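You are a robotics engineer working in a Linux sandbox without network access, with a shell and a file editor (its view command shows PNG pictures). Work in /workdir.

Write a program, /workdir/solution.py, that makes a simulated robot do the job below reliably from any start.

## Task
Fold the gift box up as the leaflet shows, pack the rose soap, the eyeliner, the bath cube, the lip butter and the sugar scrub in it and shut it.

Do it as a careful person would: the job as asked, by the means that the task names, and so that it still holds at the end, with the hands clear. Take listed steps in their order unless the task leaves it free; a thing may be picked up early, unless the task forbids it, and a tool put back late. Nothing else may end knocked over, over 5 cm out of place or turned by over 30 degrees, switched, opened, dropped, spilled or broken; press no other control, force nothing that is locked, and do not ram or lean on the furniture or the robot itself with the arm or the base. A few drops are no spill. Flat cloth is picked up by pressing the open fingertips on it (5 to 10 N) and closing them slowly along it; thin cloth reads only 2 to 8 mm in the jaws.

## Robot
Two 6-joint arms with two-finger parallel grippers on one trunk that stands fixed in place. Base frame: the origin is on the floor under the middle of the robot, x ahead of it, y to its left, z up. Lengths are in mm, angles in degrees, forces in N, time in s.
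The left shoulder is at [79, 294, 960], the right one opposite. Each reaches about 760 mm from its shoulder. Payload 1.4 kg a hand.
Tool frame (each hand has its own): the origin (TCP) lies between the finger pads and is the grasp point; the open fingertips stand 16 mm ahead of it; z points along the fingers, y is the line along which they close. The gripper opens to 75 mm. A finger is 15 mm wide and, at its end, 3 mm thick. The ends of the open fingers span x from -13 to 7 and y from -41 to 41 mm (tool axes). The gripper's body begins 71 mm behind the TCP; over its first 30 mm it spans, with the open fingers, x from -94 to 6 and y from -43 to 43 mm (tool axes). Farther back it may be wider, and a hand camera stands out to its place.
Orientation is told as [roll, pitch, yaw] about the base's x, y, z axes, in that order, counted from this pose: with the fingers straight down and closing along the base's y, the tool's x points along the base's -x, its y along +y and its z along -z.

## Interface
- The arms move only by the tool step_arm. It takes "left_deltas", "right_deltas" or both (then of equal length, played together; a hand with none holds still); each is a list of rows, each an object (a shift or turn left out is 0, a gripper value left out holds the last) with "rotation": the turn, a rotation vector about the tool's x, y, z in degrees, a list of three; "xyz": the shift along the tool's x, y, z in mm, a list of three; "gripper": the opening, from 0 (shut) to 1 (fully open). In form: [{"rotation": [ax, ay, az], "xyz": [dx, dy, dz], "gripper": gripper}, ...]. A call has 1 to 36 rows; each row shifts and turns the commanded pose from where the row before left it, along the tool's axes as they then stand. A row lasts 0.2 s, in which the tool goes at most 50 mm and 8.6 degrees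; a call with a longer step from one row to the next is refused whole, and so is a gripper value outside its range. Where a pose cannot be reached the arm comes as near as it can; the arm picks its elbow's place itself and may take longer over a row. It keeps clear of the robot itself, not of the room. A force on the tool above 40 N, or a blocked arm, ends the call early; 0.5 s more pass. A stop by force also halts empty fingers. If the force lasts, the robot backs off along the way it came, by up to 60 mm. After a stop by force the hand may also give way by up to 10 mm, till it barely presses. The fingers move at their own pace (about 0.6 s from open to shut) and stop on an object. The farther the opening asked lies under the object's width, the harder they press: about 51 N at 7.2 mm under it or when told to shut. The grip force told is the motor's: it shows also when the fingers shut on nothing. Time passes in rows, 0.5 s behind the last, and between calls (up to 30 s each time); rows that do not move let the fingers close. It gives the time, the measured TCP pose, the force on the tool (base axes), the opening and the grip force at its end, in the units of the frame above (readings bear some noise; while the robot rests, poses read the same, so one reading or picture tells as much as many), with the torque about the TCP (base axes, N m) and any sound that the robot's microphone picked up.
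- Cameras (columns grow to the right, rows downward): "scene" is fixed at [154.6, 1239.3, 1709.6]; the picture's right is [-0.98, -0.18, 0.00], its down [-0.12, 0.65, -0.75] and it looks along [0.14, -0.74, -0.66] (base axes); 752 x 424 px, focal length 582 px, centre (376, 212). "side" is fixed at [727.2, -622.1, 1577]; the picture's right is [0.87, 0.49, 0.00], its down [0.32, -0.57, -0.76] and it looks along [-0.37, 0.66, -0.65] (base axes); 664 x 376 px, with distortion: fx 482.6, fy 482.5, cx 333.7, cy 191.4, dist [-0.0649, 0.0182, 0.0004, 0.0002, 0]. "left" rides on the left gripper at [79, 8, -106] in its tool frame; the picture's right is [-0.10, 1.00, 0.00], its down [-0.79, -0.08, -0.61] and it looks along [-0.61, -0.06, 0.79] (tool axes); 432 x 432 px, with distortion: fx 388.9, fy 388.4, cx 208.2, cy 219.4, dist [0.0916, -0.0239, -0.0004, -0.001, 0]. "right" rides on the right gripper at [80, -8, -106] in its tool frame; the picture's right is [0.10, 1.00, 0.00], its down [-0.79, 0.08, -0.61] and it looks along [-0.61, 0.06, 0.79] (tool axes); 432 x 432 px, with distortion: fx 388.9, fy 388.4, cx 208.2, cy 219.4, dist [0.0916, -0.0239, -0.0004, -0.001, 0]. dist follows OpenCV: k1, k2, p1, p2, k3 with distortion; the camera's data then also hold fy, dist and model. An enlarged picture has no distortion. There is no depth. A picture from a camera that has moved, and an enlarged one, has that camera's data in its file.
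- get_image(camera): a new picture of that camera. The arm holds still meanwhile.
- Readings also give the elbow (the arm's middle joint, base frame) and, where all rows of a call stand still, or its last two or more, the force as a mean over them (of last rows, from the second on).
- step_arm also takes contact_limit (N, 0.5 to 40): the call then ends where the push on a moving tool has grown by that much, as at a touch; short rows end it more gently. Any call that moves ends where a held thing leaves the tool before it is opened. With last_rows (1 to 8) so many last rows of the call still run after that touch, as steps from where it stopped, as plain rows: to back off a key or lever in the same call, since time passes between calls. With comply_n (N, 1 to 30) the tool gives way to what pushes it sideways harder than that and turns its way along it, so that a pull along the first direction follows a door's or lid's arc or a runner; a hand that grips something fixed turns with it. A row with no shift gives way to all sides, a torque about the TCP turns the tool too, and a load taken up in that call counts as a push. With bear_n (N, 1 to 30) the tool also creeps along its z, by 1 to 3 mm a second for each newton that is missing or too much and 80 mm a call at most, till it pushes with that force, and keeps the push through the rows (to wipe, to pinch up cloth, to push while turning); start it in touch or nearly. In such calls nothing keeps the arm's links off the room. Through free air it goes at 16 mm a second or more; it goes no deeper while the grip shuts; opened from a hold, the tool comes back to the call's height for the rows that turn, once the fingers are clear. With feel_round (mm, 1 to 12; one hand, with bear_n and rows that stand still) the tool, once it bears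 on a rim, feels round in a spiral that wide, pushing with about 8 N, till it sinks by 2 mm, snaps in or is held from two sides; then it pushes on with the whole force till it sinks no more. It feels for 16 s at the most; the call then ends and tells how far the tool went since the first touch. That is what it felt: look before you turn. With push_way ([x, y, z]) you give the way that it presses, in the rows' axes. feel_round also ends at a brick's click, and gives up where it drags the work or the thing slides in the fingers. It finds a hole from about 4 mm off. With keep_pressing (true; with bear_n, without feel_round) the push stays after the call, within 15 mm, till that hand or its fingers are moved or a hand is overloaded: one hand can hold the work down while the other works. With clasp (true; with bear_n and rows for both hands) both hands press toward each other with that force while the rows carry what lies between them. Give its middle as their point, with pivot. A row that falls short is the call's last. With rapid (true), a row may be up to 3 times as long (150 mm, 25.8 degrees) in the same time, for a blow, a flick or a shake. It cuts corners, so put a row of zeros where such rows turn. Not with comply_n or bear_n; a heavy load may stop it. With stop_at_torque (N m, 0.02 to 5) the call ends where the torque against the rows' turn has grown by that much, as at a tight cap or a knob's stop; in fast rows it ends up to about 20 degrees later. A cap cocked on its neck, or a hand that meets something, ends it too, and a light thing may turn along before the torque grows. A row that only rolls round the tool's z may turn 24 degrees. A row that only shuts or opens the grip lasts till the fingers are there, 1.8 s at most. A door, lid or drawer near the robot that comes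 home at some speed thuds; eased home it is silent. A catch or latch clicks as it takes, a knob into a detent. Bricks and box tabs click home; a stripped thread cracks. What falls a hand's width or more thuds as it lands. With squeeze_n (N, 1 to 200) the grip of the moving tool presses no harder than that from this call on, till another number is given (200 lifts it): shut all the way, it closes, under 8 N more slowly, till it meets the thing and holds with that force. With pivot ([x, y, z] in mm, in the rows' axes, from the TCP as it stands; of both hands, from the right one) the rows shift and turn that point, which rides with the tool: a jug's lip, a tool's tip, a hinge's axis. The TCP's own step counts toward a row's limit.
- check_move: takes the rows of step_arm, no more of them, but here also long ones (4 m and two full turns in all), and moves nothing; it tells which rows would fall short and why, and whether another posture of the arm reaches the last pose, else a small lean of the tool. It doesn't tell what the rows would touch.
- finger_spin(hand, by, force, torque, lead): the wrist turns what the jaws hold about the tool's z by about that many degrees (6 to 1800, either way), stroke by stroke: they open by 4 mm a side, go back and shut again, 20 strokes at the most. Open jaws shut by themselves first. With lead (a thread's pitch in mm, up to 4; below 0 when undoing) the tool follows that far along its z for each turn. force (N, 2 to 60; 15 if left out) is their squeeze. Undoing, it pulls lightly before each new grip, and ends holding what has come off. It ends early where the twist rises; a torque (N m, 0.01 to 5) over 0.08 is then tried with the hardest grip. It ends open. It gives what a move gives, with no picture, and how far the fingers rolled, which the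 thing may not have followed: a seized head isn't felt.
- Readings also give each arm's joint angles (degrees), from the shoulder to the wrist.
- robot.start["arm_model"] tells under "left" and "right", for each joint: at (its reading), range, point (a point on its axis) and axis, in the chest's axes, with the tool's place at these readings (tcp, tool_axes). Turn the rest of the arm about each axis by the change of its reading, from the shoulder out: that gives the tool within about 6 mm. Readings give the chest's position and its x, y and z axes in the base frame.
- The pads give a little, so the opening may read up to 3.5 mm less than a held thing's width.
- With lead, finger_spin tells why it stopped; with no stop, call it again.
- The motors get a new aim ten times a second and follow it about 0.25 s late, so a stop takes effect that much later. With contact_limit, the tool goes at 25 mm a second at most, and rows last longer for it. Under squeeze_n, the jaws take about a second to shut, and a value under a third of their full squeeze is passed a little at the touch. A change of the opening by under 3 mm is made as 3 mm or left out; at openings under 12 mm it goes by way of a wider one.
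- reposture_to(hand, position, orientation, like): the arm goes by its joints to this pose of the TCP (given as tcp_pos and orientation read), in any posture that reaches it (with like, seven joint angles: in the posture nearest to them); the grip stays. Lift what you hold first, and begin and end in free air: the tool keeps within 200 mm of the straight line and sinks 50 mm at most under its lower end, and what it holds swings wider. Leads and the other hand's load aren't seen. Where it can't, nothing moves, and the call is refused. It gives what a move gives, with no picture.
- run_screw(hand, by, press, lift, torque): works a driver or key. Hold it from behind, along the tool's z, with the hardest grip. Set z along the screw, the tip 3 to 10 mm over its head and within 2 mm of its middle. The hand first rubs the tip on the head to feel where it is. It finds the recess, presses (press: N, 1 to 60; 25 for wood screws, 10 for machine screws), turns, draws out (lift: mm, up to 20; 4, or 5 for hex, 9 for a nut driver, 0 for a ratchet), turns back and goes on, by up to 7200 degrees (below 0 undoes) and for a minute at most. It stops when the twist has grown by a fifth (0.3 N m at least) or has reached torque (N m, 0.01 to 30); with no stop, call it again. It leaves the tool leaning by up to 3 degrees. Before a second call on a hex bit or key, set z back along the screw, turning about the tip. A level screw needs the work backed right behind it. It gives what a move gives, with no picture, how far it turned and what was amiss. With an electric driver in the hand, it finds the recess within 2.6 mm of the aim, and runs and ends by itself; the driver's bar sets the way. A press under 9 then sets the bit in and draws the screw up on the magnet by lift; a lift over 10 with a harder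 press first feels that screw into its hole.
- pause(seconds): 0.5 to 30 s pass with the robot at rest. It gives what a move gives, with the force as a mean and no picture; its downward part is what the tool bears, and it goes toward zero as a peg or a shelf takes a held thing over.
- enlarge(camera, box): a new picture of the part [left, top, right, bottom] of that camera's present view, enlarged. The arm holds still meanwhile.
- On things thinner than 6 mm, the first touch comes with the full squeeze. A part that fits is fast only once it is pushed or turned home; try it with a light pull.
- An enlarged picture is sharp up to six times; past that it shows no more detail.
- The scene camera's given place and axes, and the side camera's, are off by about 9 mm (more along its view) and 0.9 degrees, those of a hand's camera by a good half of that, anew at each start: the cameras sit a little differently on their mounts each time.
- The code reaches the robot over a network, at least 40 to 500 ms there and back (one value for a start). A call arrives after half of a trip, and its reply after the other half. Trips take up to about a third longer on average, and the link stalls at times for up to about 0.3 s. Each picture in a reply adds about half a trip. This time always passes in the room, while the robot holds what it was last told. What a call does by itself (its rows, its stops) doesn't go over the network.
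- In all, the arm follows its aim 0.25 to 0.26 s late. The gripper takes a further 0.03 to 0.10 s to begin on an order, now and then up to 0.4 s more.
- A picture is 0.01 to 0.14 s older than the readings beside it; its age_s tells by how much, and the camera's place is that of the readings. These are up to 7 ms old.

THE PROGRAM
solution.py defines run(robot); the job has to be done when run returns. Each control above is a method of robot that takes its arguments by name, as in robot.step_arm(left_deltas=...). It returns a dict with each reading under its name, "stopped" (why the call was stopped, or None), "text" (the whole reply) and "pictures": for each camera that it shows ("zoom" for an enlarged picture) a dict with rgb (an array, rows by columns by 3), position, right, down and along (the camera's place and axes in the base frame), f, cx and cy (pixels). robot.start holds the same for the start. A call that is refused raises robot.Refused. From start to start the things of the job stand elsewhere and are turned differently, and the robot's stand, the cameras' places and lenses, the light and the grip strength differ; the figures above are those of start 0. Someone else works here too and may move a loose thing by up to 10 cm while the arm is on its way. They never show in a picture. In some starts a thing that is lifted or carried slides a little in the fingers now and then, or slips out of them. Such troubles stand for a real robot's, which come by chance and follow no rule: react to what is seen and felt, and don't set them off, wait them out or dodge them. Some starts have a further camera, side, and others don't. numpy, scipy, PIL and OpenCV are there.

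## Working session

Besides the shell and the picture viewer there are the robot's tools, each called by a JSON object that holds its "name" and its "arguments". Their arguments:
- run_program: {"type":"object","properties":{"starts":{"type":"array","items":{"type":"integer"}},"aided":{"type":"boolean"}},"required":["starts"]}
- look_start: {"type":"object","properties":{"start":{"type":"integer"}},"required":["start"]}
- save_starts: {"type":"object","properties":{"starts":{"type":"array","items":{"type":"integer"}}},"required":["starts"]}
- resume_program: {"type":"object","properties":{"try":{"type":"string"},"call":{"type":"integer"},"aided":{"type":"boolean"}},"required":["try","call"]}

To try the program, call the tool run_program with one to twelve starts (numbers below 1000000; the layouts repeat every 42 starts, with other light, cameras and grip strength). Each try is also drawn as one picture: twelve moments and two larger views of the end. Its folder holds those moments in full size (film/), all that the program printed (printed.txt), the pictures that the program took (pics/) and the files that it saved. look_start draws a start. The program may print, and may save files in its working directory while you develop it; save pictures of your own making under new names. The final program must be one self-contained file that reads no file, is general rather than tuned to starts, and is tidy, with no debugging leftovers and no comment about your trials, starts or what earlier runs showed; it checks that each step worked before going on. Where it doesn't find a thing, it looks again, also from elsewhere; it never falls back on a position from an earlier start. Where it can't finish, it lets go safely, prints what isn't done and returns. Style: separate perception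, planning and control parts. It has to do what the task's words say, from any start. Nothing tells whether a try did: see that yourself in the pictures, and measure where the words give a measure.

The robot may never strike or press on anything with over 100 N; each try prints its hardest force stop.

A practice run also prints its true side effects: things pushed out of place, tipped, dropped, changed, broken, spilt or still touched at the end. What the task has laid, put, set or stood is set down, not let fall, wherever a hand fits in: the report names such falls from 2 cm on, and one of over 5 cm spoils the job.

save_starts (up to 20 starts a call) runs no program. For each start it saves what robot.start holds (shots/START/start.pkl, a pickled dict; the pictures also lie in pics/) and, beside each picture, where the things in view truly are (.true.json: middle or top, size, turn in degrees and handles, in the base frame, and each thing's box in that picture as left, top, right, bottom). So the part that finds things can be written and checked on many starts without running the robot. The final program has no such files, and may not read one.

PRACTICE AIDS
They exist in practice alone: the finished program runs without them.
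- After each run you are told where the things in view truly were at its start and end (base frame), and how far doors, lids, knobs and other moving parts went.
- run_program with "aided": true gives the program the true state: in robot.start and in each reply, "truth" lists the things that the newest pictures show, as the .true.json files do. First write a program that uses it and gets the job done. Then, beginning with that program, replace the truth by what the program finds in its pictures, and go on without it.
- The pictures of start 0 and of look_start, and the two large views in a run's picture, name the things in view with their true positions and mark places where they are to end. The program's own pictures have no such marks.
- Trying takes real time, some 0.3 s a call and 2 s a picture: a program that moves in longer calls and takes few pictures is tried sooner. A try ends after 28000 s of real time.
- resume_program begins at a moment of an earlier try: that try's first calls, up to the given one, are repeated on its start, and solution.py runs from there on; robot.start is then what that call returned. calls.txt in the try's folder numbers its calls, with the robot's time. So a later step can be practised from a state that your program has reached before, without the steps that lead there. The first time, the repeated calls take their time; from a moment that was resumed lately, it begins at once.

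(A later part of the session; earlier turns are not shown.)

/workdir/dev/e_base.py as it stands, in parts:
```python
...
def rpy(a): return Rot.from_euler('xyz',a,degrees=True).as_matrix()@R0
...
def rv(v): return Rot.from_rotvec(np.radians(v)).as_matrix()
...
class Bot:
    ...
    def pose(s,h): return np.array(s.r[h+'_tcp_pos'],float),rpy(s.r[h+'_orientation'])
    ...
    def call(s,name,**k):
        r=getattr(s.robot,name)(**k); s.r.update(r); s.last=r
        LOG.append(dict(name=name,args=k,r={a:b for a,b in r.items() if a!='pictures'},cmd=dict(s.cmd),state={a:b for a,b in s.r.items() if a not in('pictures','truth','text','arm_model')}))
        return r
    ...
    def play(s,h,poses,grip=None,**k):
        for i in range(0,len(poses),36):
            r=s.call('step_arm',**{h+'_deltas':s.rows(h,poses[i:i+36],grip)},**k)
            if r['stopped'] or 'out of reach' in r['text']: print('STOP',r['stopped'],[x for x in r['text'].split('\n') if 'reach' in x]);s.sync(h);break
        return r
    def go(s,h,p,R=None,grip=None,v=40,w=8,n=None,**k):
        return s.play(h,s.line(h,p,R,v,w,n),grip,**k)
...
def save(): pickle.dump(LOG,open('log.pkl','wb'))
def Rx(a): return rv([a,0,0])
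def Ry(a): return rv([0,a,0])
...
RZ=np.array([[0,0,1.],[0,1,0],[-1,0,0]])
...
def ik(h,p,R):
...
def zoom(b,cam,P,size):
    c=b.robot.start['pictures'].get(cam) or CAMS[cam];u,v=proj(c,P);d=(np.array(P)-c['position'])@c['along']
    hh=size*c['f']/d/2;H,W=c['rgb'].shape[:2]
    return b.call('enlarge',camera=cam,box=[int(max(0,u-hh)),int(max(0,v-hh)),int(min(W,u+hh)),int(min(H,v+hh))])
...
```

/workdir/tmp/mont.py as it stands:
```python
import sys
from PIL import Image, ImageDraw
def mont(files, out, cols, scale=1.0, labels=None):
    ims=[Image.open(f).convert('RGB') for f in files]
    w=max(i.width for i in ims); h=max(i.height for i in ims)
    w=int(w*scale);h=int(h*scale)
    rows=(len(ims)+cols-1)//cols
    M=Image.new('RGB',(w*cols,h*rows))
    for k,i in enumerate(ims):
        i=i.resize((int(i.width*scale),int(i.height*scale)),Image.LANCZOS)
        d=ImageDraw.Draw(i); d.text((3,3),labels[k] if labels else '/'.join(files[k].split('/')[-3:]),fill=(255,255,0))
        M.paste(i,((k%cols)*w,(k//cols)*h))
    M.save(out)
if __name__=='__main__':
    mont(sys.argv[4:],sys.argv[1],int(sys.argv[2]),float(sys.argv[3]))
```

{"name": "run_program", "arguments": {"starts": [9], "aided": true}}

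```text
start 9: the program ran to its end; ended at 37 s after 29 calls; force stops 1, the hardest at 43 N; side effects: gift is still touched; picture: runs/007_start9/film.png
truly, at the start (base frame, mm): gift box middle [464.0, 82.0, 741.0], turned 0.0 degrees; rose soap middle [637.0, -216.0, 750.0], turned -101.0 degrees; gift box inside top [464.0, 84.0, 743.0], turned 0.0 degrees; eyeliner middle [442.0, -173.0, 749.0], turned -11.0 degrees; bath cube middle [556.0, -219.0, 750.0], turned 115.0 degrees; lip butter middle [333.0, -242.0, 749.0], turned 39.0 degrees; sugar scrub middle [480.0, -273.0, 750.0], turned 32.0 degrees; gift box left side middle [355.0, 82.0, 741.0], turned to -0.0 degrees (shut 90.0, open 0.0); gift box left front ear middle [355.0, -30.0, 741.0], turned to -0.0 degrees (shut 90.0, open 0.0); gift box left back ear middle [356.0, 195.0, 741.0], turned to 0.0 degrees (shut 90.0, open 0.0); gift box front wall middle [463.0, -31.0, 741.0], turned to -0.0 degrees (shut 90.0, open 0.0); gift box wall top middle [463.0, -61.0, 741.0], turned to -0.0 degrees (shut 90.0, open 0.0); gift box inner wall middle [463.0, -91.0, 741.0], turned to -0.0 degrees (shut 90.0, open 0.0); gift box back wall middle [464.0, 195.0, 741.0], turned to -0.0 degrees (shut 90.0, open 0.0); gift box left lid wing middle [367.0, 307.0, 741.0], turned to 0.0 degrees (shut 90.0, open 0.0); gift box right side middle [572.0, 82.0, 741.0], turned to -0.0 degrees (shut 90.0, open 0.0)
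truly, at the end (base frame, mm): gift box middle [464.0, 84.0, 741.0], turned 0.0 degrees; rose soap middle [637.0, -216.0, 750.0], turned -101.0 degrees; gift box inside top [464.0, 86.0, 743.0], turned 0.0 degrees; eyeliner middle [442.0, -173.0, 749.0], turned -11.0 degrees; bath cube middle [556.0, -219.0, 750.0], turned 115.0 degrees; lip butter middle [333.0, -242.0, 749.0], turned 39.0 degrees; sugar scrub middle [480.0, -273.0, 750.0], turned 32.0 degrees; gift box front wall middle [463.0, -29.0, 742.0], turned to 0.0 degrees (shut 90.0, open 0.0); gift box wall top middle [463.0, -59.0, 742.0], turned to -0.0 degrees (shut 90.0, open 0.0); gift box left side middle [356.0, 84.0, 742.0], turned to 0.0 degrees (shut 90.0, open 0.0); gift box inner wall middle [463.0, -89.0, 742.0], turned to -0.0 degrees (shut 90.0, open 0.0); gift box right front ear middle [571.0, -29.0, 742.0], turned to 0.0 degrees (shut 90.0, open 0.0); gift box left back ear middle [356.0, 197.0, 742.0], turned to 0.0 degrees (shut 90.0, open 0.0); gift box right side middle [572.0, 83.0, 742.0], turned to 0.0 degrees (shut 90.0, open 0.0); gift box left front ear middle [355.0, -28.0, 742.0], turned to 0.0 degrees (shut 90.0, open 0.0); gift box back wall middle [464.0, 197.0, 741.0], turned to -0.0 degrees (shut 90.0, open 0.0)
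truly, parts that move: gift box left side turns from 90 (shut) to 0 (open) degrees: -0 at the start, -0 to -0 on the way, 0 at the end; gift box left front ear turns from 90 (shut) to 0 (open) degrees: -0 at the start, -0 to -0 on the way, 0 at the end; gift box left back ear turns from 90 (shut) to 0 (open) degrees: 0 at the start, 0 to 0 on the way, 0 at the end; gift box front wall turns from 90 (shut) to 0 (open) degrees: -0 at the start, -0 to -0 on the way, 0 at the end; gift box wall top turns from 90 (shut) to 0 (open) degrees: -0 at the start, -0 to -0 on the way, -0 at the end; gift box inner wall turns from 90 (shut) to 0 (open) degrees: -0 at the start, -0 to -0 on the way, -0 at the end; gift box back wall turns from 90 (shut) to 0 (open) degrees: -0 at the start, -0 to -0 on the way, -0 at the end; gift box left lid wing turns from 90 (shut) to 0 (open) degrees: 0 at the start, 0 to 0 on the way, 0 at the end
464.0, 83.0, 741.0], 0.0, 0) bw=0 fw=0 iw=-0 lbe=0 lfe=0 ls=0 rfe=0 rs=0 wt=-0
334 left t 19.4 p [310.5 121.7 754.7] err [-16.7   1.7  -0.5] [0.4 3.8 0.4] F [-20.5  -3.7  30.8] w 0.0 None
     T ([464.0, 84.0, 741.0], 0.0, 0) bw=0 fw=0 iw=-0 lbe=0 lfe=0 ls=0 rfe=0 rs=0 wt=-0
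STOP stopped in row 2 (left hand): the force on the tool passed its limit at 43 N (the readings are from after the stop); the commanded pose is now the measured one []
338 left t 20.3 p [311.6 121.4 756.4] err [0. 0. 0.] [0. 0. 0.] F [-1.3  0.   4.2] w 0.0 stopped in row 2 (left hand): the force on the tool passed its limit at 43 N (the readings are from after the stop); the commanded pose is now the measured one
     T ([464.0, 84.0, 741.0], 0.0, 0) bw=-0 fw=0 iw=-0 lbe=0 lfe=0 ls=0 rfe=0 rs=0 wt=-0
5 left t 21.8 p [323.9 122.1 756.9] err [-7.   2.1 -3.2] [-0.1  1.8  0.1] F [-1.5  0.3  1.4] w 0.0 None
     T ([464.0, 84.0, 741.0], 0.0, 0) bw=-0 fw=0 iw=-0 lbe=0 lfe=0 ls=0 rfe=0 rs=0 wt=-0
10 left t 22.5 p [328.9 120.1 760.3] err [-2.5  0.1 -3.7] [-0.3  0.7  0. ] F [ 0.6 -0.8 -3.1] w 0.0 None
     T ([464.0, 84.0, 741.0], 0.0, 0) bw=-0 fw=0 iw=-0 lbe=0 lfe=0 ls=0 rfe=0 rs=0 wt=-0
20 left t 23.5 p [331.7 119.6 767.4] err [-1.8 -0.4 -4.2] [-0.4  0.6  0. ] F [-1.  -0.8 -0.7] w 0.0 None
     T ([464.0, 84.0, 741.0], 0.0, 0) bw=-0 fw=0 iw=-0 lbe=0 lfe=0 ls=0 rfe=0 rs=0 wt=-0
40 left t 24.9 p [340.1 120.4 782. ] err [-1.2  0.4 -3.1] [-0.2  0.4  0. ] F [-0.7 -0.2 -0.9] w 0.0 None
     T ([464.0, 84.0, 741.0], 0.0, 0) bw=-0 fw=0 iw=-0 lbe=0 lfe=0 ls=0 rfe=0 rs=0 wt=-0
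60 left t 26.3 p [352.2 121.1 791.8] err [-1.   1.1 -3.4] [0.1 0.2 0.1] F [-0.3 -0.1 -1.4] w 0.0 None
     T ([464.0, 84.0, 741.0], 0.0, 0) bw=-0 fw=0 iw=-0 lbe=0 lfe=0 ls=0 rfe=0 rs=0 wt=-0
80 left t 27.7 p [367.  120.8 798.2] err [-0.9  0.8 -2.3] [-0.1  0.1  0.1] F [-1.8  1.1  0.7] w 0.0 None
     T ([464.0, 84.0, 741.0], 0.0, 0) bw=-0 fw=0 iw=-0 lbe=0 lfe=0 ls=0 rfe=0 rs=0 wt=-0
90 left t 28.7 p [374.7 120.7 799.2] err [-1.   0.7 -2. ] [-0.1  0.1  0.1] F [-0.9  0.6  0. ] w 0.0 None
     T ([464.0, 84.0, 741.0], 0.0, 0) bw=-0 fw=0 iw=-0 lbe=0 lfe=0 ls=0 rfe=0 rs=0 wt=-0
    released T ([464.0, 84.0, 741.0], 0.0, 0) bw=-0 fw=0 iw=-0 lbe=0 lfe=0 ls=0 rfe=0 rs=0 wt=-0
     T ([464.0, 84.0, 741.0], 0.0, 0) bw=-0 fw=0 iw=-0 lbe=0 lfe=0 ls=0 rfe=0 rs=0 wt=-0
     T ([464.0, 84.0, 741.0], 0.0, 0) bw=-0 fw=0 iw=-0 lbe=0 lfe=0 ls=0 rfe=0 rs=0 wt=-0
     T ([464.0, 84.0, 741.0], 0.0, 0) bw=-0 fw=0 iw=-0 lbe=0 lfe=0 ls=0 rfe=0 rs=0 wt=-0
```

```bash
cd /workdir; d=$(ls -d runs/* | tail -1); cat $d/printed.txt | cut -c1-220 | grep -v "^left_\|^right_\|^chest"; python3 tmp/mont.py tmp/m.png 3 0.8 $(ls $d/pics/*.png | tail -n +5)
```

```text
[{'name': 'gift box', 'centre': [464.0, 82.0, 741.0], 'size': [163.0, 173.0, 3.0], 'yaw': 0.0, 'tilt': 0, 'foot_top_z': [740.0, 743.0]}, {'name': 'rose soap', 'centre': [637.0, -216.0, 750.0], 'size': [60.0, 40.0, 20.0],
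33.07960149080046
 right t 6.9 p [470.7  13.4 779.6] err [0.7 0.2 0.1] [-0.2 -0.1 -0.4] F [3.  2.5 0.7] w 0.0 None
STOP stopped in row 3 (right hand): the force on the tool changed by as much as was asked; the commanded pose now lies on the row's line, as far along as the tool got []
 right t 8.1 p [469.3  12.9 774.3] err [0. 0. 0.] [0. 0. 0.] F [ 0.6  1.  -1.1] w 0.0 stopped in row 3 (right hand): the force on the tool changed by as much as was asked; the commanded pose now lies on the row's line, a
5, 64.8, 0.0, 54.1, 48.0, 68.9, 3.2]
right joints allow a turn about the tool's z of: [110.0, -120.0]
stopped in row 3 (right hand): the force on the tool changed by as much as was asked; the commanded pose now lies on the row's line, as far along as the tool got
 right t 10.3 p [469.   22.7 757.6] err [ -0.3   9.8 -16.7] [0.1 0.5 0.1] F [-2.  -5.  10.8] w 0.0 None
     T ([464.0, 83.0, 741.0], 0.0, 0) bw=0 fw=0 iw=-0 lfe=0 ls=0 rbe=0 rfe=0 rs=0 wt=-0
4.29, -4.48, 6.06]
right joints allow a turn about the tool's z of: [110.0, -120.0]
42.4756309374263
 left t 13.0 p [307.9 118.8 775.5] err [ 2.7 -1.2  1. ] [-0.2 -0.4  0.4] F [0.7 0.  1.5] w 0.0 None
STOP stopped in row 7 (left hand): the force on the tool changed by as much as was asked; the commanded pose now lies on the row's line, as far along as the tool got []
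 left t 15.0 p [308.8 119.7 756.2] err [0. 0. 0.] [0. 0. 0.] F [ 0.5 -1.2  0. ] w 0.0 stopped in row 7 (left hand): the force on the tool changed by as much as was asked; the commanded pose now lies on the row's line, as
     T ([464.0, 83.0, 741.0], 0.0, 0) bw=0 fw=0 iw=-0 lbe=0 lfe=0 ls=0 rfe=0 rs=0 wt=-0
table z 741.6990754074136
     T ([464.0, 83.0, 741.0], 0.0, 0) bw=0 fw=0 iw=-0 lbe=0 lfe=0 ls=0 rfe=0 rs=0 wt=-0
322 left t 17.3 p [308.9 120.8 755.5] err [-6.3  0.8  0.3] [0.2 1.2 0.2] F [-10.6  -1.6  14.2] w 0.0 None
     T ([464.0, 83.0, 741.0], 0.0, 0) bw=0 fw=0 iw=-0 lbe=0 lfe=0 ls=0 rfe=0 rs=0 wt=-0
330 left t 18.5 p [310.1 121.4 754.9] err [-13.1   1.4  -0.3] [0.2 2.9 0.4] F [-17.3  -4.5  25.9] w 0.0 None
     T ([464.0, 83.0, 741.0], 0.0, 0) bw=0 fw=0 iw=-0 lbe=0 lfe=0 ls=0 rfe=0 rs=0 wt=-0
334 left t 19.4 p [310.5 121.7 754.7] err [-16.7   1.7  -0.5] [0.4 3.8 0.4] F [-20.5  -3.7  30.8] w 0.0 None
     T ([464.0, 84.0, 741.0], 0.0, 0) bw=0 fw=0 iw=-0 lbe=0 lfe=0 ls=0 rfe=0 rs=0 wt=-0
STOP stopped in row 2 (left hand): the force on the tool passed its limit at 43 N (the readings are from after the stop); the commanded pose is now the measured one []
338 left t 20.3 p [311.6 121.4 756.4] err [0. 0. 0.] [0. 0. 0.] F [-1.3  0.   4.2] w 0.0 stopped in row 2 (left hand): the force on the tool passed its limit at 43 N (the readings are from after the stop); the commanded 
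     T ([464.0, 84.0, 741.0], 0.0, 0) bw=-0 fw=0 iw=-0 lbe=0 lfe=0 ls=0 rfe=0 rs=0 wt=-0
5 left t 21.8 p [323.9 122.1 756.9] err [-7.   2.1 -3.2] [-0.1  1.8  0.1] F [-1.5  0.3  1.4] w 0.0 None
     T ([464.0, 84.0, 741.0], 0.0, 0) bw=-0 fw=0 iw=-0 lbe=0 lfe=0 ls=0 rfe=0 rs=0 wt=-0
10 left t 22.5 p [328.9 120.1 760.3] err [-2.5  0.1 -3.7] [-0.3  0.7  0. ] F [ 0.6 -0.8 -3.1] w 0.0 None
     T ([464.0, 84.0, 741.0], 0.0, 0) bw=-0 fw=0 iw=-0 lbe=0 lfe=0 ls=0 rfe=0 rs=0 wt=-0
20 left t 23.5 p [331.7 119.6 767.4] err [-1.8 -0.4 -4.2] [-0.4  0.6  0. ] F [-1.  -0.8 -0.7] w 0.0 None
     T ([464.0, 84.0, 741.0], 0.0, 0) bw=-0 fw=0 iw=-0 lbe=0 lfe=0 ls=0 rfe=0 rs=0 wt=-0
40 left t 24.9 p [340.1 120.4 782. ] err [-1.2  0.4 -3.1] [-0.2  0.4  0. ] F [-0.7 -0.2 -0.9] w 0.0 None
     T ([464.0, 84.0, 741.0], 0.0, 0) bw=-0 fw=0 iw=-0 lbe=0 lfe=0 ls=0 rfe=0 rs=0 wt=-0
60 left t 26.3 p [352.2 121.1 791.8] err [-1.   1.1 -3.4] [0.1 0.2 0.1] F [-0.3 -0.1 -1.4] w 0.0 None
     T ([464.0, 84.0, 741.0], 0.0, 0) bw=-0 fw=0 iw=-0 lbe=0 lfe=0 ls=0 rfe=0 rs=0 wt=-0
80 left t 27.7 p [367.  120.8 798.2] err [-0.9  0.8 -2.3] [-0.1  0.1  0.1] F [-1.8  1.1  0.7] w 0.0 None
     T ([464.0, 84.0, 741.0], 0.0, 0) bw=-0 fw=0 iw=-0 lbe=0 lfe=0 ls=0 rfe=0 rs=0 wt=-0
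90 left t 28.7 p [374.7 120.7 799.2] err [-1.   0.7 -2. ] [-0.1  0.1  0.1] F [-0.9  0.6  0. ] w 0.0 None
     T ([464.0, 84.0, 741.0], 0.0, 0) bw=-0 fw=0 iw=-0 lbe=0 lfe=0 ls=0 rfe=0 rs=0 wt=-0
    released T ([464.0, 84.0, 741.0], 0.0, 0) bw=-0 fw=0 iw=-0 lbe=0 lfe=0 ls=0 rfe=0 rs=0 wt=-0
     T ([464.0, 84.0, 741.0], 0.0, 0) bw=-0 fw=0 iw=-0 lbe=0 lfe=0 ls=0 rfe=0 rs=0 wt=-0
     T ([464.0, 84.0, 741.0], 0.0, 0) bw=-0 fw=0 iw=-0 lbe=0 lfe=0 ls=0 rfe=0 rs=0 wt=-0
     T ([464.0, 84.0, 741.0], 0.0, 0) bw=-0 fw=0 iw=-0 lbe=0 lfe=0 ls=0 rfe=0 rs=0 wt=-0
```

View /workdir/tmp/m.png

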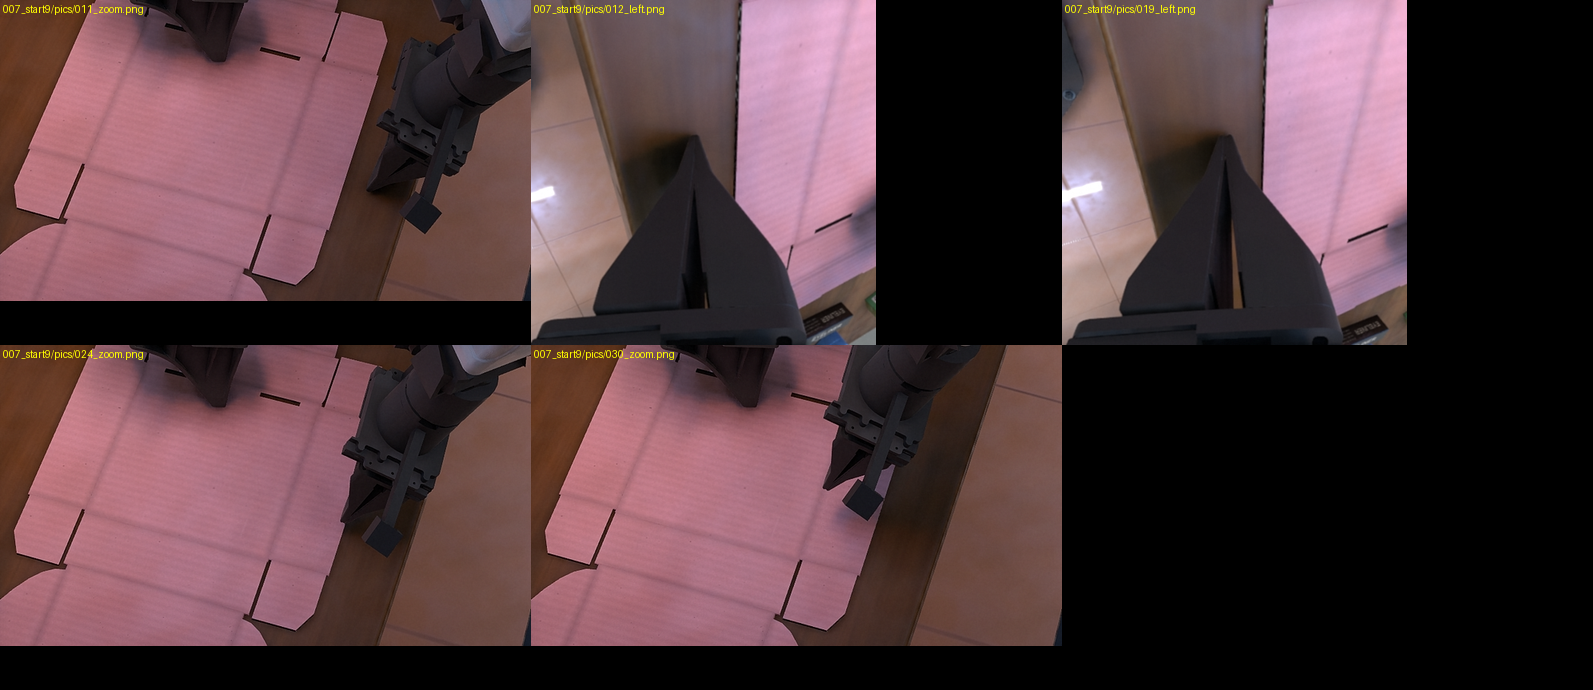

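```bash
cd /workdir; cat >> dev/e_base.py <<'E'
JP=np.array([[60,0,-40.9],[80,0,0],[80,0,264.],[325,0,324],[399,0,363.5],[434.3,0,324]])
JA=np.array([[0,0,-1.],[0,1,0],[0,1,0],[0,1,0],[0,0,1],[-1,0,0]])
Q0=np.array([0,0,90,0,90,0.])
def chain(h,q):
    sg=1 if h=='left' else -1
    R=np.eye(3);t=np.array([0,300.*sg,960]);P=[];A=[];Fr=[]
    for i in range(6):
        a=JA[i]*(sg if i in(0,4,5) else 1)
        P.append(t+R@JP[i]);A.append(R@a)
        r=rv(a*(q[i]-Q0[i]));t=t+R@(JP[i]-r@JP[i]);R=R@r;Fr.append((t,R))
    return t+R@[565.3,0,280],R@RZ,np.array(P),np.array(A),Fr
def jac(h,q,pt=None):
    p,R,P,A,_=chain(h,q)
    if pt is not None: p=pt
    return np.vstack([np.cross(A,p-P).T,A.T])
def jq(s,h): return np.delete(np.array(s[h+'_joint angles'],float),2)
E
python3 - <<'E'
import sys;sys.path.insert(0,'dev');sys.path.insert(0,'tmp')
from e_base import *
np.set_printoptions(precision=2)
for run in ('007_start9','005_start9'):
  L=pickle.load(open(f'runs/{run}/log.pkl','rb'))
  for i,l in enumerate(L[:22 if run[2]=='7' else 9]):
    if l['name']!='step_arm' or 'left_deltas' not in l['args'] or l['r']['stopped']: continue
    s=l['state'];h='left'
    q=ik(h,s[h+'_tcp_pos'],rpy(s[h+'_orientation']));qc=ik(h,*l['cmd'][h]);J=jac(h,q);J[:3]/=1000
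    tau=-J.T@np.r_[s[h+'_wrist_force'],s[h+'_moment']]
    print(i,qc-q,tau,np.round(tau/np.radians(qc-q)))
print(chain('left',q)[0],s['left_tcp_pos'])
E
```

```text
0 [-0.1   0.15  0.01  0.24 -0.08 -0.3 ] [-0.2   0.06  0.29  0.19  0.15  0.02] [ 119.   25. 1178.   45. -103.   -3.]
5 [ 0.09 -0.22  0.29  0.13 -0.1   0.01] [ 0.13 -0.27 -0.84 -0.52  0.   -0.02] [  85.   71. -166. -227.   -0.  -74.]
6 [ 0.16 -0.13  0.44  0.03 -0.25 -0.19] [ 0.14  0.47  0.43  0.12 -0.17  0.05] [  50. -203.   56.  219.   39.  -14.]
10 [0.11 0.11 0.04 0.39 0.04 0.34] [ 0.13  0.09  0.57  0.29 -0.01  0.08] [ 67.  48. 873.  43. -15.  14.]
11 [-0.46  0.51 -0.08 -1.64  0.6  -0.91] [-2.24  2.79 -0.18 -0.83  0.13 -0.22] [279. 313. 139.  29.  12.  14.]
12 [-0.71  0.91 -0.05 -3.41  1.72 -1.74] [-4.09  5.61  0.7  -1.09  0.37 -0.4 ] [ 330.  355. -747.   18.   12.   13.]
13 [-0.9   1.04  0.07 -4.51  2.2  -2.08] [-4.45  6.38  0.2  -1.71  0.3  -0.47] [284. 352. 159.  22.   8.  13.]
16 [ 0.02  0.03 -0.42 -0.86  1.34 -0.45] [-0.17  0.13 -0.34 -0.28  0.06 -0.06] [-621.  236.   46.   19.    2.    8.]
17 [ 0.03 -0.41 -0.27  0.39  0.7  -0.16] [-0.09 -0.72 -0.1   0.15  0.27 -0.05] [-162.   99.   21.   22.   22.   17.]
18 [ 0.07 -0.55 -0.22  0.63  0.71 -0.12] [-0.4  -0.19 -0.13 -0.01  0.28 -0.07] [-331.   20.   34.   -0.   22.   34.]
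20 [ 0.11 -0.36 -0.27  0.49  0.44 -0.01] [-0.16 -0.3  -0.28 -0.07  0.17 -0.08] [-85.  48.  60.  -8.  22. 558.]
21 [ 0.04 -0.45 -0.31  0.52  0.05 -0.08] [-0.07 -0.44 -0.32 -0.05  0.15 -0.06] [-100.   56.   59.   -5.  167.   40.]
0 [-0.12 -0.06  0.17 -0.02 -0.03 -0.22] [-0.24 -0.38 -0.64 -0.18  0.12 -0.02] [ 111.  387. -213.  496. -213.    5.]
1 [-0.15  0.45  0.14 -0.39 -0.07 -0.15] [-0.1   0.31  0.76  0.4   0.08 -0.02] [ 39.  40. 317. -58. -72.   9.]
3 [ 0.03  0.35 -0.43  0.25 -0.15  0.03] [ 0.24 -0.03 -0.71 -0.64 -0.11  0.05] [ 479.   -5.   94. -149.   41.  104.]
5 [ 0.02  0.32 -0.46  0.37 -0.    0.22] [ 0.14 -0.19 -0.83 -0.71 -0.09  0.13] [ 517.  -33.  102. -110. 1846.   34.]
7 [-0.07  0.11  0.17 -0.01  0.09  0.13] [-0.01  0.31 -0.01 -0.2   0.01  0.02] [   7.  161.   -2. 1793.    8.   10.]
[400.8  98.9 801.3] [400.8, 98.9, 801.3]
```

```bash
cd /workdir
cat >> dev/e_base.py <<'E'
KQ=np.array([300,350,300,20,10,13.])
def tip(p,R): return np.array(p,float)-16*R[:,2]
def ff(h,pt,R,F):
    q=ik(h,tip(pt,R),R);J=jac(h,q,np.array(pt,float))[:3]/1000
    return chain(h,q+np.degrees(J.T@np.array(F,float)/KQ))[:2]
def tipnow(b,h):
    p,R=b.pose(h);return p+16*R[:,2]
def sh(b,h,tag=''):
    T={t['name']:t for t in b.last.get('truth') or []}
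    s=' '.join('%s=%.0f'%(''.join(w[0] for w in n.split()[2:]),t['now']) for n,t in sorted(T.items()) if 'now' in t and abs(t['now'])>0.5)
    g=T.get('gift box')
    print(tag,h[0],'t%.0f'%b.r['time'],tipnow(b,h),'F',np.array(b.r[h+'_wrist_force']),'w%.0f'%b.r[h+'_width'],(g['centre'],g['yaw'],g['tilt']) if g else None,s)
E
sed -i "s/print('STOP',r\['stopped'\],/print('STOP',str(r['stopped'])[:70],/" dev/e_base.py
cat > dev/e3.py <<'E'
def run(robot):
    b=Bot(robot)
    RH=Rx(25)@rpy([0,0,30])
    b.go('left',[260,250,950],rpy([0,0,-90]),grip=0)
    b.go('right',tip([490,70,800],RH),RH,grip=0)
    b.go('right',tip([490,70,748],RH))
    b.call('step_arm',right_deltas=[{}]*10,bear_n=14,keep_pressing=True);sh(b,'right')
    R=Ry(-10)@rpy([0,0,-90])
    b.go('left',tip([324,90,800],R),R)
    b.go('left',tip([324,90,750],R));sh(b,'left')
    b.go('left',*ff('left',[324,90,741],R,[0,0,-5]),n=4);sh(b,'left')
    z=tipnow(b,'left')[2]
    for F in ([3,0,-1],[6,0,-1],[8,0,0]):
        b.go('left',*ff('left',[331,90,z],R,F),n=3);sh(b,'left',F)
    b.call('get_image',camera='left')
    x0=tipnow(b,'left')[0]
    for a in (3,6,10,20,40,60,80,90):
        r=53 if a<15 else 45
        b.go('left',*ff('left',[x0+53-r*np.cos(np.radians(a)),90,z+r*np.sin(np.radians(a))],R,[6 if a<15 else 1,0,0]),n=3);sh(b,'left',a)
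        if a in(10,90): zoom(b,'side',[380,100,760],260)
    b.go('left',tip([310,90,z+50],R));sh(b,'left','released')
    for i in range(2):
        b.call('pause',seconds=2);sh(b,'left')
    save()
E
cat dev/e_base.py dev/e3.py > solution.py
```

```text
(no output)
```

{"name": "run_program", "arguments": {"starts": [9], "aided": true}}

```text
start 9: the program ran to its end; ended at 31 s after 24 calls; force stops 0; side effects: none; picture: runs/008_start9/film.png
truly, at the start (base frame, mm): gift box middle [464.0, 82.0, 741.0], turned 0.0 degrees; rose soap middle [637.0, -216.0, 750.0], turned -101.0 degrees; gift box inside top [464.0, 84.0, 743.0], turned 0.0 degrees; eyeliner middle [442.0, -173.0, 749.0], turned -11.0 degrees; bath cube middle [556.0, -219.0, 750.0], turned 115.0 degrees; lip butter middle [333.0, -242.0, 749.0], turned 39.0 degrees; sugar scrub middle [480.0, -273.0, 750.0], turned 32.0 degrees; gift box left side middle [355.0, 82.0, 741.0], turned to -0.0 degrees (shut 90.0, open 0.0); gift box left front ear middle [355.0, -30.0, 741.0], turned to -0.0 degrees (shut 90.0, open 0.0); gift box left back ear middle [356.0, 195.0, 741.0], turned to 0.0 degrees (shut 90.0, open 0.0); gift box front wall middle [463.0, -31.0, 741.0], turned to -0.0 degrees (shut 90.0, open 0.0); gift box wall top middle [463.0, -61.0, 741.0], turned to -0.0 degrees (shut 90.0, open 0.0); gift box inner wall middle [463.0, -91.0, 741.0], turned to -0.0 degrees (shut 90.0, open 0.0); gift box back wall middle [464.0, 195.0, 741.0], turned to -0.0 degrees (shut 90.0, open 0.0); gift box left lid wing middle [367.0, 307.0, 741.0], turned to 0.0 degrees (shut 90.0, open 0.0); gift box right side middle [572.0, 82.0, 741.0], turned to -0.0 degrees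 (shut 90.0, open 0.0)
truly, at the end (base frame, mm): gift box middle [471.0, 82.0, 742.0], turned 1.0 degrees; rose soap middle [637.0, -216.0, 750.0], turned -101.0 degrees; gift box inside top [471.0, 84.0, 743.0], turned 1.0 degrees; eyeliner middle [442.0, -173.0, 749.0], turned -11.0 degrees; bath cube middle [556.0, -219.0, 750.0], turned 115.0 degrees; lip butter middle [333.0, -242.0, 749.0], turned 39.0 degrees; sugar scrub middle [480.0, -273.0, 750.0], turned 32.0 degrees; gift box left side middle [362.0, 81.0, 742.0], turned to -0.0 degrees (shut 90.0, open 0.0); gift box front wall middle [472.0, -31.0, 742.0], turned to 0.0 degrees (shut 90.0, open 0.0); gift box right side middle [579.0, 84.0, 742.0], turned to -0.0 degrees (shut 90.0, open 0.0); gift box wall top middle [472.0, -61.0, 742.0], turned to -0.0 degrees (shut 90.0, open 0.0); gift box right front ear middle [580.0, -29.0, 742.0], turned to 0.0 degrees (shut 90.0, open 0.0); gift box back wall middle [469.0, 196.0, 742.0], turned to -0.0 degrees (shut 90.0, open 0.0); gift box left back ear middle [361.0, 194.0, 742.0], turned to 0.0 degrees (shut 90.0, open 0.0); gift box left front ear middle [364.0, -31.0, 742.0], turned to 0.0 degrees (shut 90.0, open 0.0); gift box inner wall middle [473.0, -90.0, 742.0], turned to -0.0 degrees (shut 90.0, open 0.0)
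truly, parts that move: gift box left side turns from 90 (shut) to 0 (open) degrees: -0 at the start, -0 to -0 on the way, -0 at the end; gift box left front ear turns from 90 (shut) to 0 (open) degrees: -0 at the start, -0 to -0 on the way, 0 at the end; gift box left back ear turns from 90 (shut) to 0 (open) degrees: 0 at the start, 0 to 0 on the way, 0 at the end; gift box front wall turns from 90 (shut) to 0 (open) degrees: -0 at the start, -0 to -0 on the way, 0 at the end; gift box wall top turns from 90 (shut) to 0 (open) degrees: -0 at the start, -0 to -0 on the way, -0 at the end; gift box inner wall turns from 90 (shut) to 0 (open) degrees: -0 at the start, -0 to -0 on the way, -0 at the end; gift box back wall turns from 90 (shut) to 0 (open) degrees: -0 at the start, -0 to -0 on the way, -0 at the end; gift box left lid wing turns from 90 (shut) to 0 (open) degrees: 0 at the start, 0 to 0 on the way, 0 at the end
STOP None ["right hand out of reach, approached as far as the arm can: row 11 (row 11: the arm can't take that pose from this posture; short by 26.0 mm and 2.0 degrees)"]
STOP None ["right hand out of reach, approached as far as the arm can: row 2 (row 2: the arm can't take that pose from this posture; short by 34.0 mm and 0.0 degrees)"]
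 r t8 [479.4  64.5 764.9] F [0.  0.  0.6] w0 ([464.0, 82.0, 741.0], 0.0, 0) 
 l t11 [324.2  89.9 750.8] F [-0.1  1.   1.8] w0 ([464.0, 82.0, 741.0], 0.0, 0) 
 l t12 [321.3  89.9 741.1] F [-0.5 -0.2  8. ] w0 ([464.0, 82.0, 741.0], 0.0, 0) 
[3, 0, -1] l t13 [339.3  89.6 743.9] F [-0.2 -1.7  1.8] w0 ([469.0, 82.0, 742.0], 1.0, 0) 
[6, 0, -1] l t14 [351.1  88.3 746.6] F [ 1.8 -1.3 -1.7] w0 ([471.0, 82.0, 742.0], 1.0, 0) 
[8, 0, 0] l t16 [358.7  89.2 750.4] F [ 0.5 -1.3 -0.9] w0 ([471.0, 82.0, 742.0], 1.0, 0) 
3 l t17 [381.4  89.4 751.9] F [-1.9  1.6  0.3] w0 ([471.0, 82.0, 742.0], 1.0, 0) 
6 l t18 [380.9  89.3 753.4] F [-0.1  0.6 -0.2] w0 ([471.0, 82.0, 742.0], 1.0, 0) 
10 l t19 [381.7  89.2 756.7] F [-0.5 -1.  -1.8] w0 ([471.0, 82.0, 742.0], 1.0, 0) 
20 l t21 [373.9  89.7 758.2] F [-1.7  0.8 -0.5] w0 ([471.0, 82.0, 742.0], 1.0, 0) 
40 l t22 [380.9  90.4 770.5] F [ 0.2 -0.4 -2.2] w0 ([471.0, 82.0, 742.0], 1.0, 0) 
60 l t23 [393.7  89.9 781.8] F [-1.5  1.3 -0.3] w0 ([471.0, 82.0, 742.0], 1.0, 0) 
STOP None ['left hand out of reach, approached as far as the arm can: row 2 (row 2: the arm would meet the other arm; short by 5.0 mm and 0.0 degrees)']
80 l t24 [395.7  89.8 782.7] F [-2.5  0.6  0.4] w0 ([471.0, 82.0, 742.0], 1.0, 0) 
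STOP None ['left hand out of reach, approached as far as the arm can: row 1 (row 1: the arm would meet the other arm; short by 7.0 mm and 0.0 degrees)']
90 l t25 [395.7  89.8 782.7] F [-1.9  1.1  0.3] w0 ([471.0, 82.0, 742.0], 1.0, 0) 
released l t26 [309.6  89.  790.7] F [ 2.2 -1.9 -1. ] w0 ([471.0, 82.0, 742.0], 1.0, 0) 
 l t28 [309.5  89.  790.5] F [ 1.1 -1.5 -0.5] w0 ([471.0, 82.0, 742.0], 1.0, 0) 
 l t31 [309.5  89.  790.5] F [ 1.  -0.9 -0.9] w0 ([471.0, 82.0, 742.0], 1.0, 0)
```

```bash
cd /workdir; d=$(ls -d runs/* | tail -1); head -8 $d/printed.txt | cut -c1-220; python3 tmp/mont.py tmp/m.png 3 0.8 $(ls $d/pics/*.png | tail -n +5)
```

```text
STOP None ["right hand out of reach, approached as far as the arm can: row 11 (row 11: the arm can't take that pose from this posture; short by 26.0 mm and 2.0 degrees)"]
STOP None ["right hand out of reach, approached as far as the arm can: row 2 (row 2: the arm can't take that pose from this posture; short by 34.0 mm and 0.0 degrees)"]
 r t8 [479.4  64.5 764.9] F [0.  0.  0.6] w0 ([464.0, 82.0, 741.0], 0.0, 0) 
 l t11 [324.2  89.9 750.8] F [-0.1  1.   1.8] w0 ([464.0, 82.0, 741.0], 0.0, 0) 
 l t12 [321.3  89.9 741.1] F [-0.5 -0.2  8. ] w0 ([464.0, 82.0, 741.0], 0.0, 0) 
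[3, 0, -1] l t13 [339.3  89.6 743.9] F [-0.2 -1.7  1.8] w0 ([469.0, 82.0, 742.0], 1.0, 0) 
[6, 0, -1] l t14 [351.1  88.3 746.6] F [ 1.8 -1.3 -1.7] w0 ([471.0, 82.0, 742.0], 1.0, 0) 
[8, 0, 0] l t16 [358.7  89.2 750.4] F [ 0.5 -1.3 -0.9] w0 ([471.0, 82.0, 742.0], 1.0, 0) 
```

View /workdir/tmp/m.png

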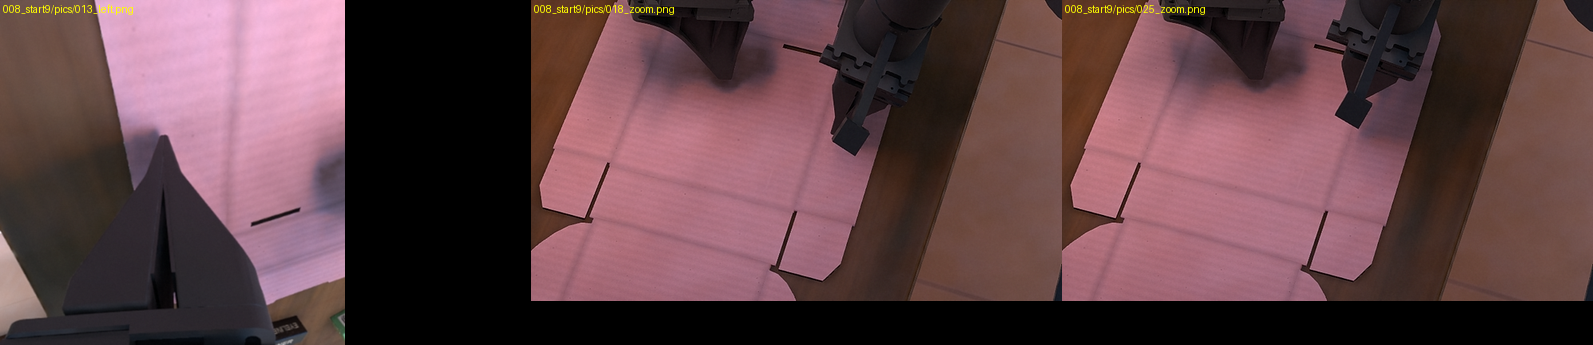

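```bash
cd /workdir; sed -i 's/\[490,70,800\]/[470,20,800]/; s/\[490,70,748\]/[470,20,748]/; s/bear_n=14/bear_n=20/; s/,90,800\]/,130,800]/; s/,90,750\]/,130,750]/; s/,90,741\]/,130,741]/; s/,90,z/,130,z/g; s/for F in (\[3,0,-1\],\[6,0,-1\],\[8,0,0\])/for F in ([2,0,-3],[4,0,-2],[6,0,-1])/' dev/e3.py; cat dev/e_base.py dev/e3.py > solution.py
```

```text
(no output)
```

{"name": "run_program", "arguments": {"starts": [9], "aided": true}}

```text
start 9: the program ran to its end; ended at 33 s after 24 calls; force stops 0; side effects: gift is still touched; picture: runs/009_start9/film.png
truly, at the start (base frame, mm): gift box middle [464.0, 82.0, 741.0], turned 0.0 degrees; rose soap middle [637.0, -216.0, 750.0], turned -101.0 degrees; gift box inside top [464.0, 84.0, 743.0], turned 0.0 degrees; eyeliner middle [442.0, -173.0, 749.0], turned -11.0 degrees; bath cube middle [556.0, -219.0, 750.0], turned 115.0 degrees; lip butter middle [333.0, -242.0, 749.0], turned 39.0 degrees; sugar scrub middle [480.0, -273.0, 750.0], turned 32.0 degrees; gift box left side middle [355.0, 82.0, 741.0], turned to -0.0 degrees (shut 90.0, open 0.0); gift box left front ear middle [355.0, -30.0, 741.0], turned to -0.0 degrees (shut 90.0, open 0.0); gift box left back ear middle [356.0, 195.0, 741.0], turned to 0.0 degrees (shut 90.0, open 0.0); gift box front wall middle [463.0, -31.0, 741.0], turned to -0.0 degrees (shut 90.0, open 0.0); gift box wall top middle [463.0, -61.0, 741.0], turned to -0.0 degrees (shut 90.0, open 0.0); gift box inner wall middle [463.0, -91.0, 741.0], turned to -0.0 degrees (shut 90.0, open 0.0); gift box back wall middle [464.0, 195.0, 741.0], turned to -0.0 degrees (shut 90.0, open 0.0); gift box left lid wing middle [367.0, 307.0, 741.0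], turned to 0.0 degrees (shut 90.0, open 0.0); gift box right side middle [572.0, 82.0, 741.0], turned to -0.0 degrees (shut 90.0, open 0.0)
truly, at the end (base frame, mm): gift box middle [468.0, 87.0, 741.0], turned -3.0 degrees; rose soap middle [637.0, -216.0, 750.0], turned -101.0 degrees; gift box inside top [468.0, 89.0, 743.0], turned -3.0 degrees; eyeliner middle [442.0, -173.0, 749.0], turned -11.0 degrees; bath cube middle [556.0, -219.0, 750.0], turned 115.0 degrees; lip butter middle [333.0, -242.0, 749.0], turned 39.0 degrees; sugar scrub middle [480.0, -273.0, 750.0], turned 32.0 degrees; gift box front wall middle [463.0, -26.0, 742.0], turned to 0.0 degrees (shut 90.0, open 0.0); gift box wall top middle [461.0, -56.0, 742.0], turned to -0.0 degrees (shut 90.0, open 0.0); gift box left side middle [360.0, 93.0, 741.0], turned to 0.0 degrees (shut 90.0, open 0.0); gift box inner wall middle [460.0, -85.0, 742.0], turned to -0.0 degrees (shut 90.0, open 0.0); gift box right front ear middle [571.0, -30.0, 742.0], turned to 0.0 degrees (shut 90.0, open 0.0); gift box left back ear middle [365.0, 205.0, 742.0], turned to 0.0 degrees (shut 90.0, open 0.0); gift box left front ear middle [355.0, -20.0, 742.0], turned to 0.0 degrees (shut 90.0, open 0.0); gift box right side middle [576.0, 82.0, 742.0], turned to 0.0 degrees (shut 90.0, open 0.0); gift box back wall middle [473.0, 201.0, 741.0], turned to 0.0 degrees (shut 90.0, open 0.0)
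truly, parts that move: gift box left side turns from 90 (shut) to 0 (open) degrees: -0 at the start, -0 to -0 on the way, 0 at the end; gift box left front ear turns from 90 (shut) to 0 (open) degrees: -0 at the start, -0 to -0 on the way, 0 at the end; gift box left back ear turns from 90 (shut) to 0 (open) degrees: 0 at the start, 0 to 0 on the way, 0 at the end; gift box front wall turns from 90 (shut) to 0 (open) degrees: -0 at the start, -0 to -0 on the way, 0 at the end; gift box wall top turns from 90 (shut) to 0 (open) degrees: -0 at the start, -0 to -0 on the way, -0 at the end; gift box inner wall turns from 90 (shut) to 0 (open) degrees: -0 at the start, -0 to -0 on the way, -0 at the end; gift box back wall turns from 90 (shut) to 0 (open) degrees: -0 at the start, -0 to -0 on the way, 0 at the end; gift box left lid wing turns from 90 (shut) to 0 (open) degrees: 0 at the start, 0 to 0 on the way, 0 at the end
 r t9 [468.4  23.9 741.4] F [-1.6 -9.2 20.2] w0 ([464.0, 83.0, 741.0], 0.0, 0) 
 l t12 [324.8 130.4 750.9] F [-0.4 -0.3  0.9] w0 ([464.0, 84.0, 741.0], 0.0, 0) 
 l t13 [320.9 129.1 740.3] F [-2.8  0.5  8.4] w0 ([464.0, 84.0, 741.0], 0.0, 0) 
[2, 0, -3] l t14 [323.4 130.2 740.6] F [-6.  -1.7  8. ] w0 ([464.0, 84.0, 741.0], 0.0, 0) 
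[4, 0, -2] l t15 [335.1 130.9 741.3] F [-3.4  0.7  1.4] w0 ([465.0, 85.0, 741.0], -1.0, 0) 
[6, 0, -1] l t16 [343.  132.2 743.9] F [-1.5 -0.5  0.6] w0 ([468.0, 87.0, 741.0], -3.0, 0) 
3 l t18 [365.2 128.6 750.4] F [-1.7  0.9  0.5] w0 ([468.0, 87.0, 741.0], -3.0, 0) 
6 l t19 [365.2 128.5 751.9] F [ 1.3  0.3 -1.5] w0 ([468.0, 87.0, 741.0], -3.0, 0) 
10 l t20 [365.2 128.2 755.9] F [ 1.3  0.4 -0.8] w0 ([468.0, 87.0, 741.0], -3.0, 0) 
20 l t21 [357.9 129.8 757.5] F [ 0.3  0.8 -0.1] w0 ([468.0, 87.0, 741.0], -3.0, 0) 
40 l t23 [364.7 130.9 769.2] F [-0.3  0.5  0.1] w0 ([468.0, 87.0, 741.0], -3.0, 0) 
60 l t24 [377.4 129.8 780.4] F [-0.8  0.  -1.1] w0 ([468.0, 87.0, 741.0], -3.0, 0) 
80 l t25 [392.4 129.5 786.5] F [-1.3  0.1 -0.2] w0 ([468.0, 87.0, 741.0], -3.0, 0) 
90 l t26 [399.7 130.  787.1] F [-2.7  0.3  0.8] w0 ([468.0, 87.0, 741.0], -3.0, 0) 
released l t27 [309.9 129.3 789.6] F [ 3.  -1.5 -0.6] w0 ([468.0, 87.0, 741.0], -3.0, 0) 
 l t30 [309.7 129.3 789.5] F [ 1.3 -1.4 -1.5] w0 ([468.0, 87.0, 741.0], -3.0, 0) 
 l t32 [309.7 129.3 789.5] F [ 0.6 -1.1 -0.5] w0 ([468.0, 87.0, 741.0], -3.0, 0)
```

```bash
cd /workdir; d=$(ls -d runs/* | tail -1); python3 tmp/mont.py tmp/m.png 3 0.8 $(ls $d/pics/*.png | tail -n +5)
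```

```text
(no output)
```

View /workdir/tmp/m.png

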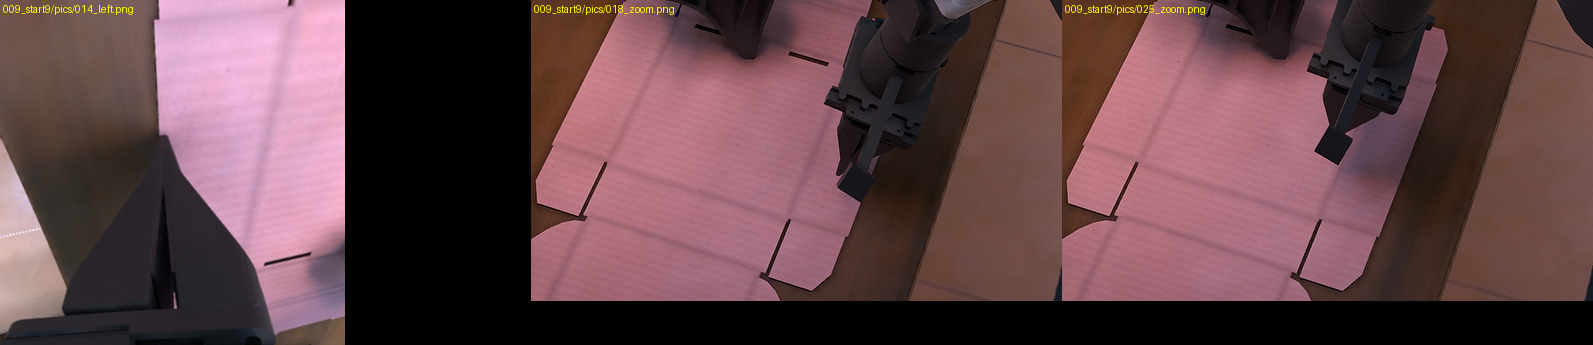

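```bash
cd /workdir; cat > dev/e3.py <<'E'
def run(robot):
    b=Bot(robot)
    RH=Rx(33)@rpy([0,0,30])
    b.go('left',[260,250,950],rpy([0,0,-90]),grip=0)
    b.go('right',tip([490,50,800],RH),RH,grip=0)
    b.go('right',tip([490,50,746],RH))
    b.go('right',*ff('right',[490,50,741.5],RH,[-2,0,-25]),n=5);sh(b,'right')
    R=Ry(-15)@rpy([0,0,-90])
    b.go('left',tip([326,100,800],R),R)
    b.go('left',tip([326,100,750],R));sh(b,'left')
    b.go('left',*ff('left',[326,100,741],R,[0,0,-4]),n=4);sh(b,'left')
    z=tipnow(b,'left')[2]
    for F in ([4,0,-4],[7,0,-3],[8,0,-2],[8,0,-1],[8,0,0],[8,0,1],[8,0,2],[8,0,3],[8,0,5],[8,0,7]):
        b.go('left',*ff('left',[331,100,z],R,F),n=1);sh(b,'left',F)
    b.call('get_image',camera='left')
    save()
E
python3 - <<'E'
import sys;sys.path.insert(0,'/workdir/dev')
from e_base import *
RH=Rx(33)@rpy([0,0,30]);print(ik('right',tip([490,50,735],RH),RH),ik('right',*ff('right',[490,50,741.5],RH,[-2,0,-25])),ff('right',[490,50,741.5],RH,[-2,0,-25])[0]-tip([490,50,741.5],RH))
E
cat dev/e_base.py dev/e3.py > solution.py
```

```text
[29.9 73.6 44.9 43.5 61.8  4.4] [30.  75.1 46.2 47.7 72.8  2.3] [ -8.1 -38.5 -39.8]
```

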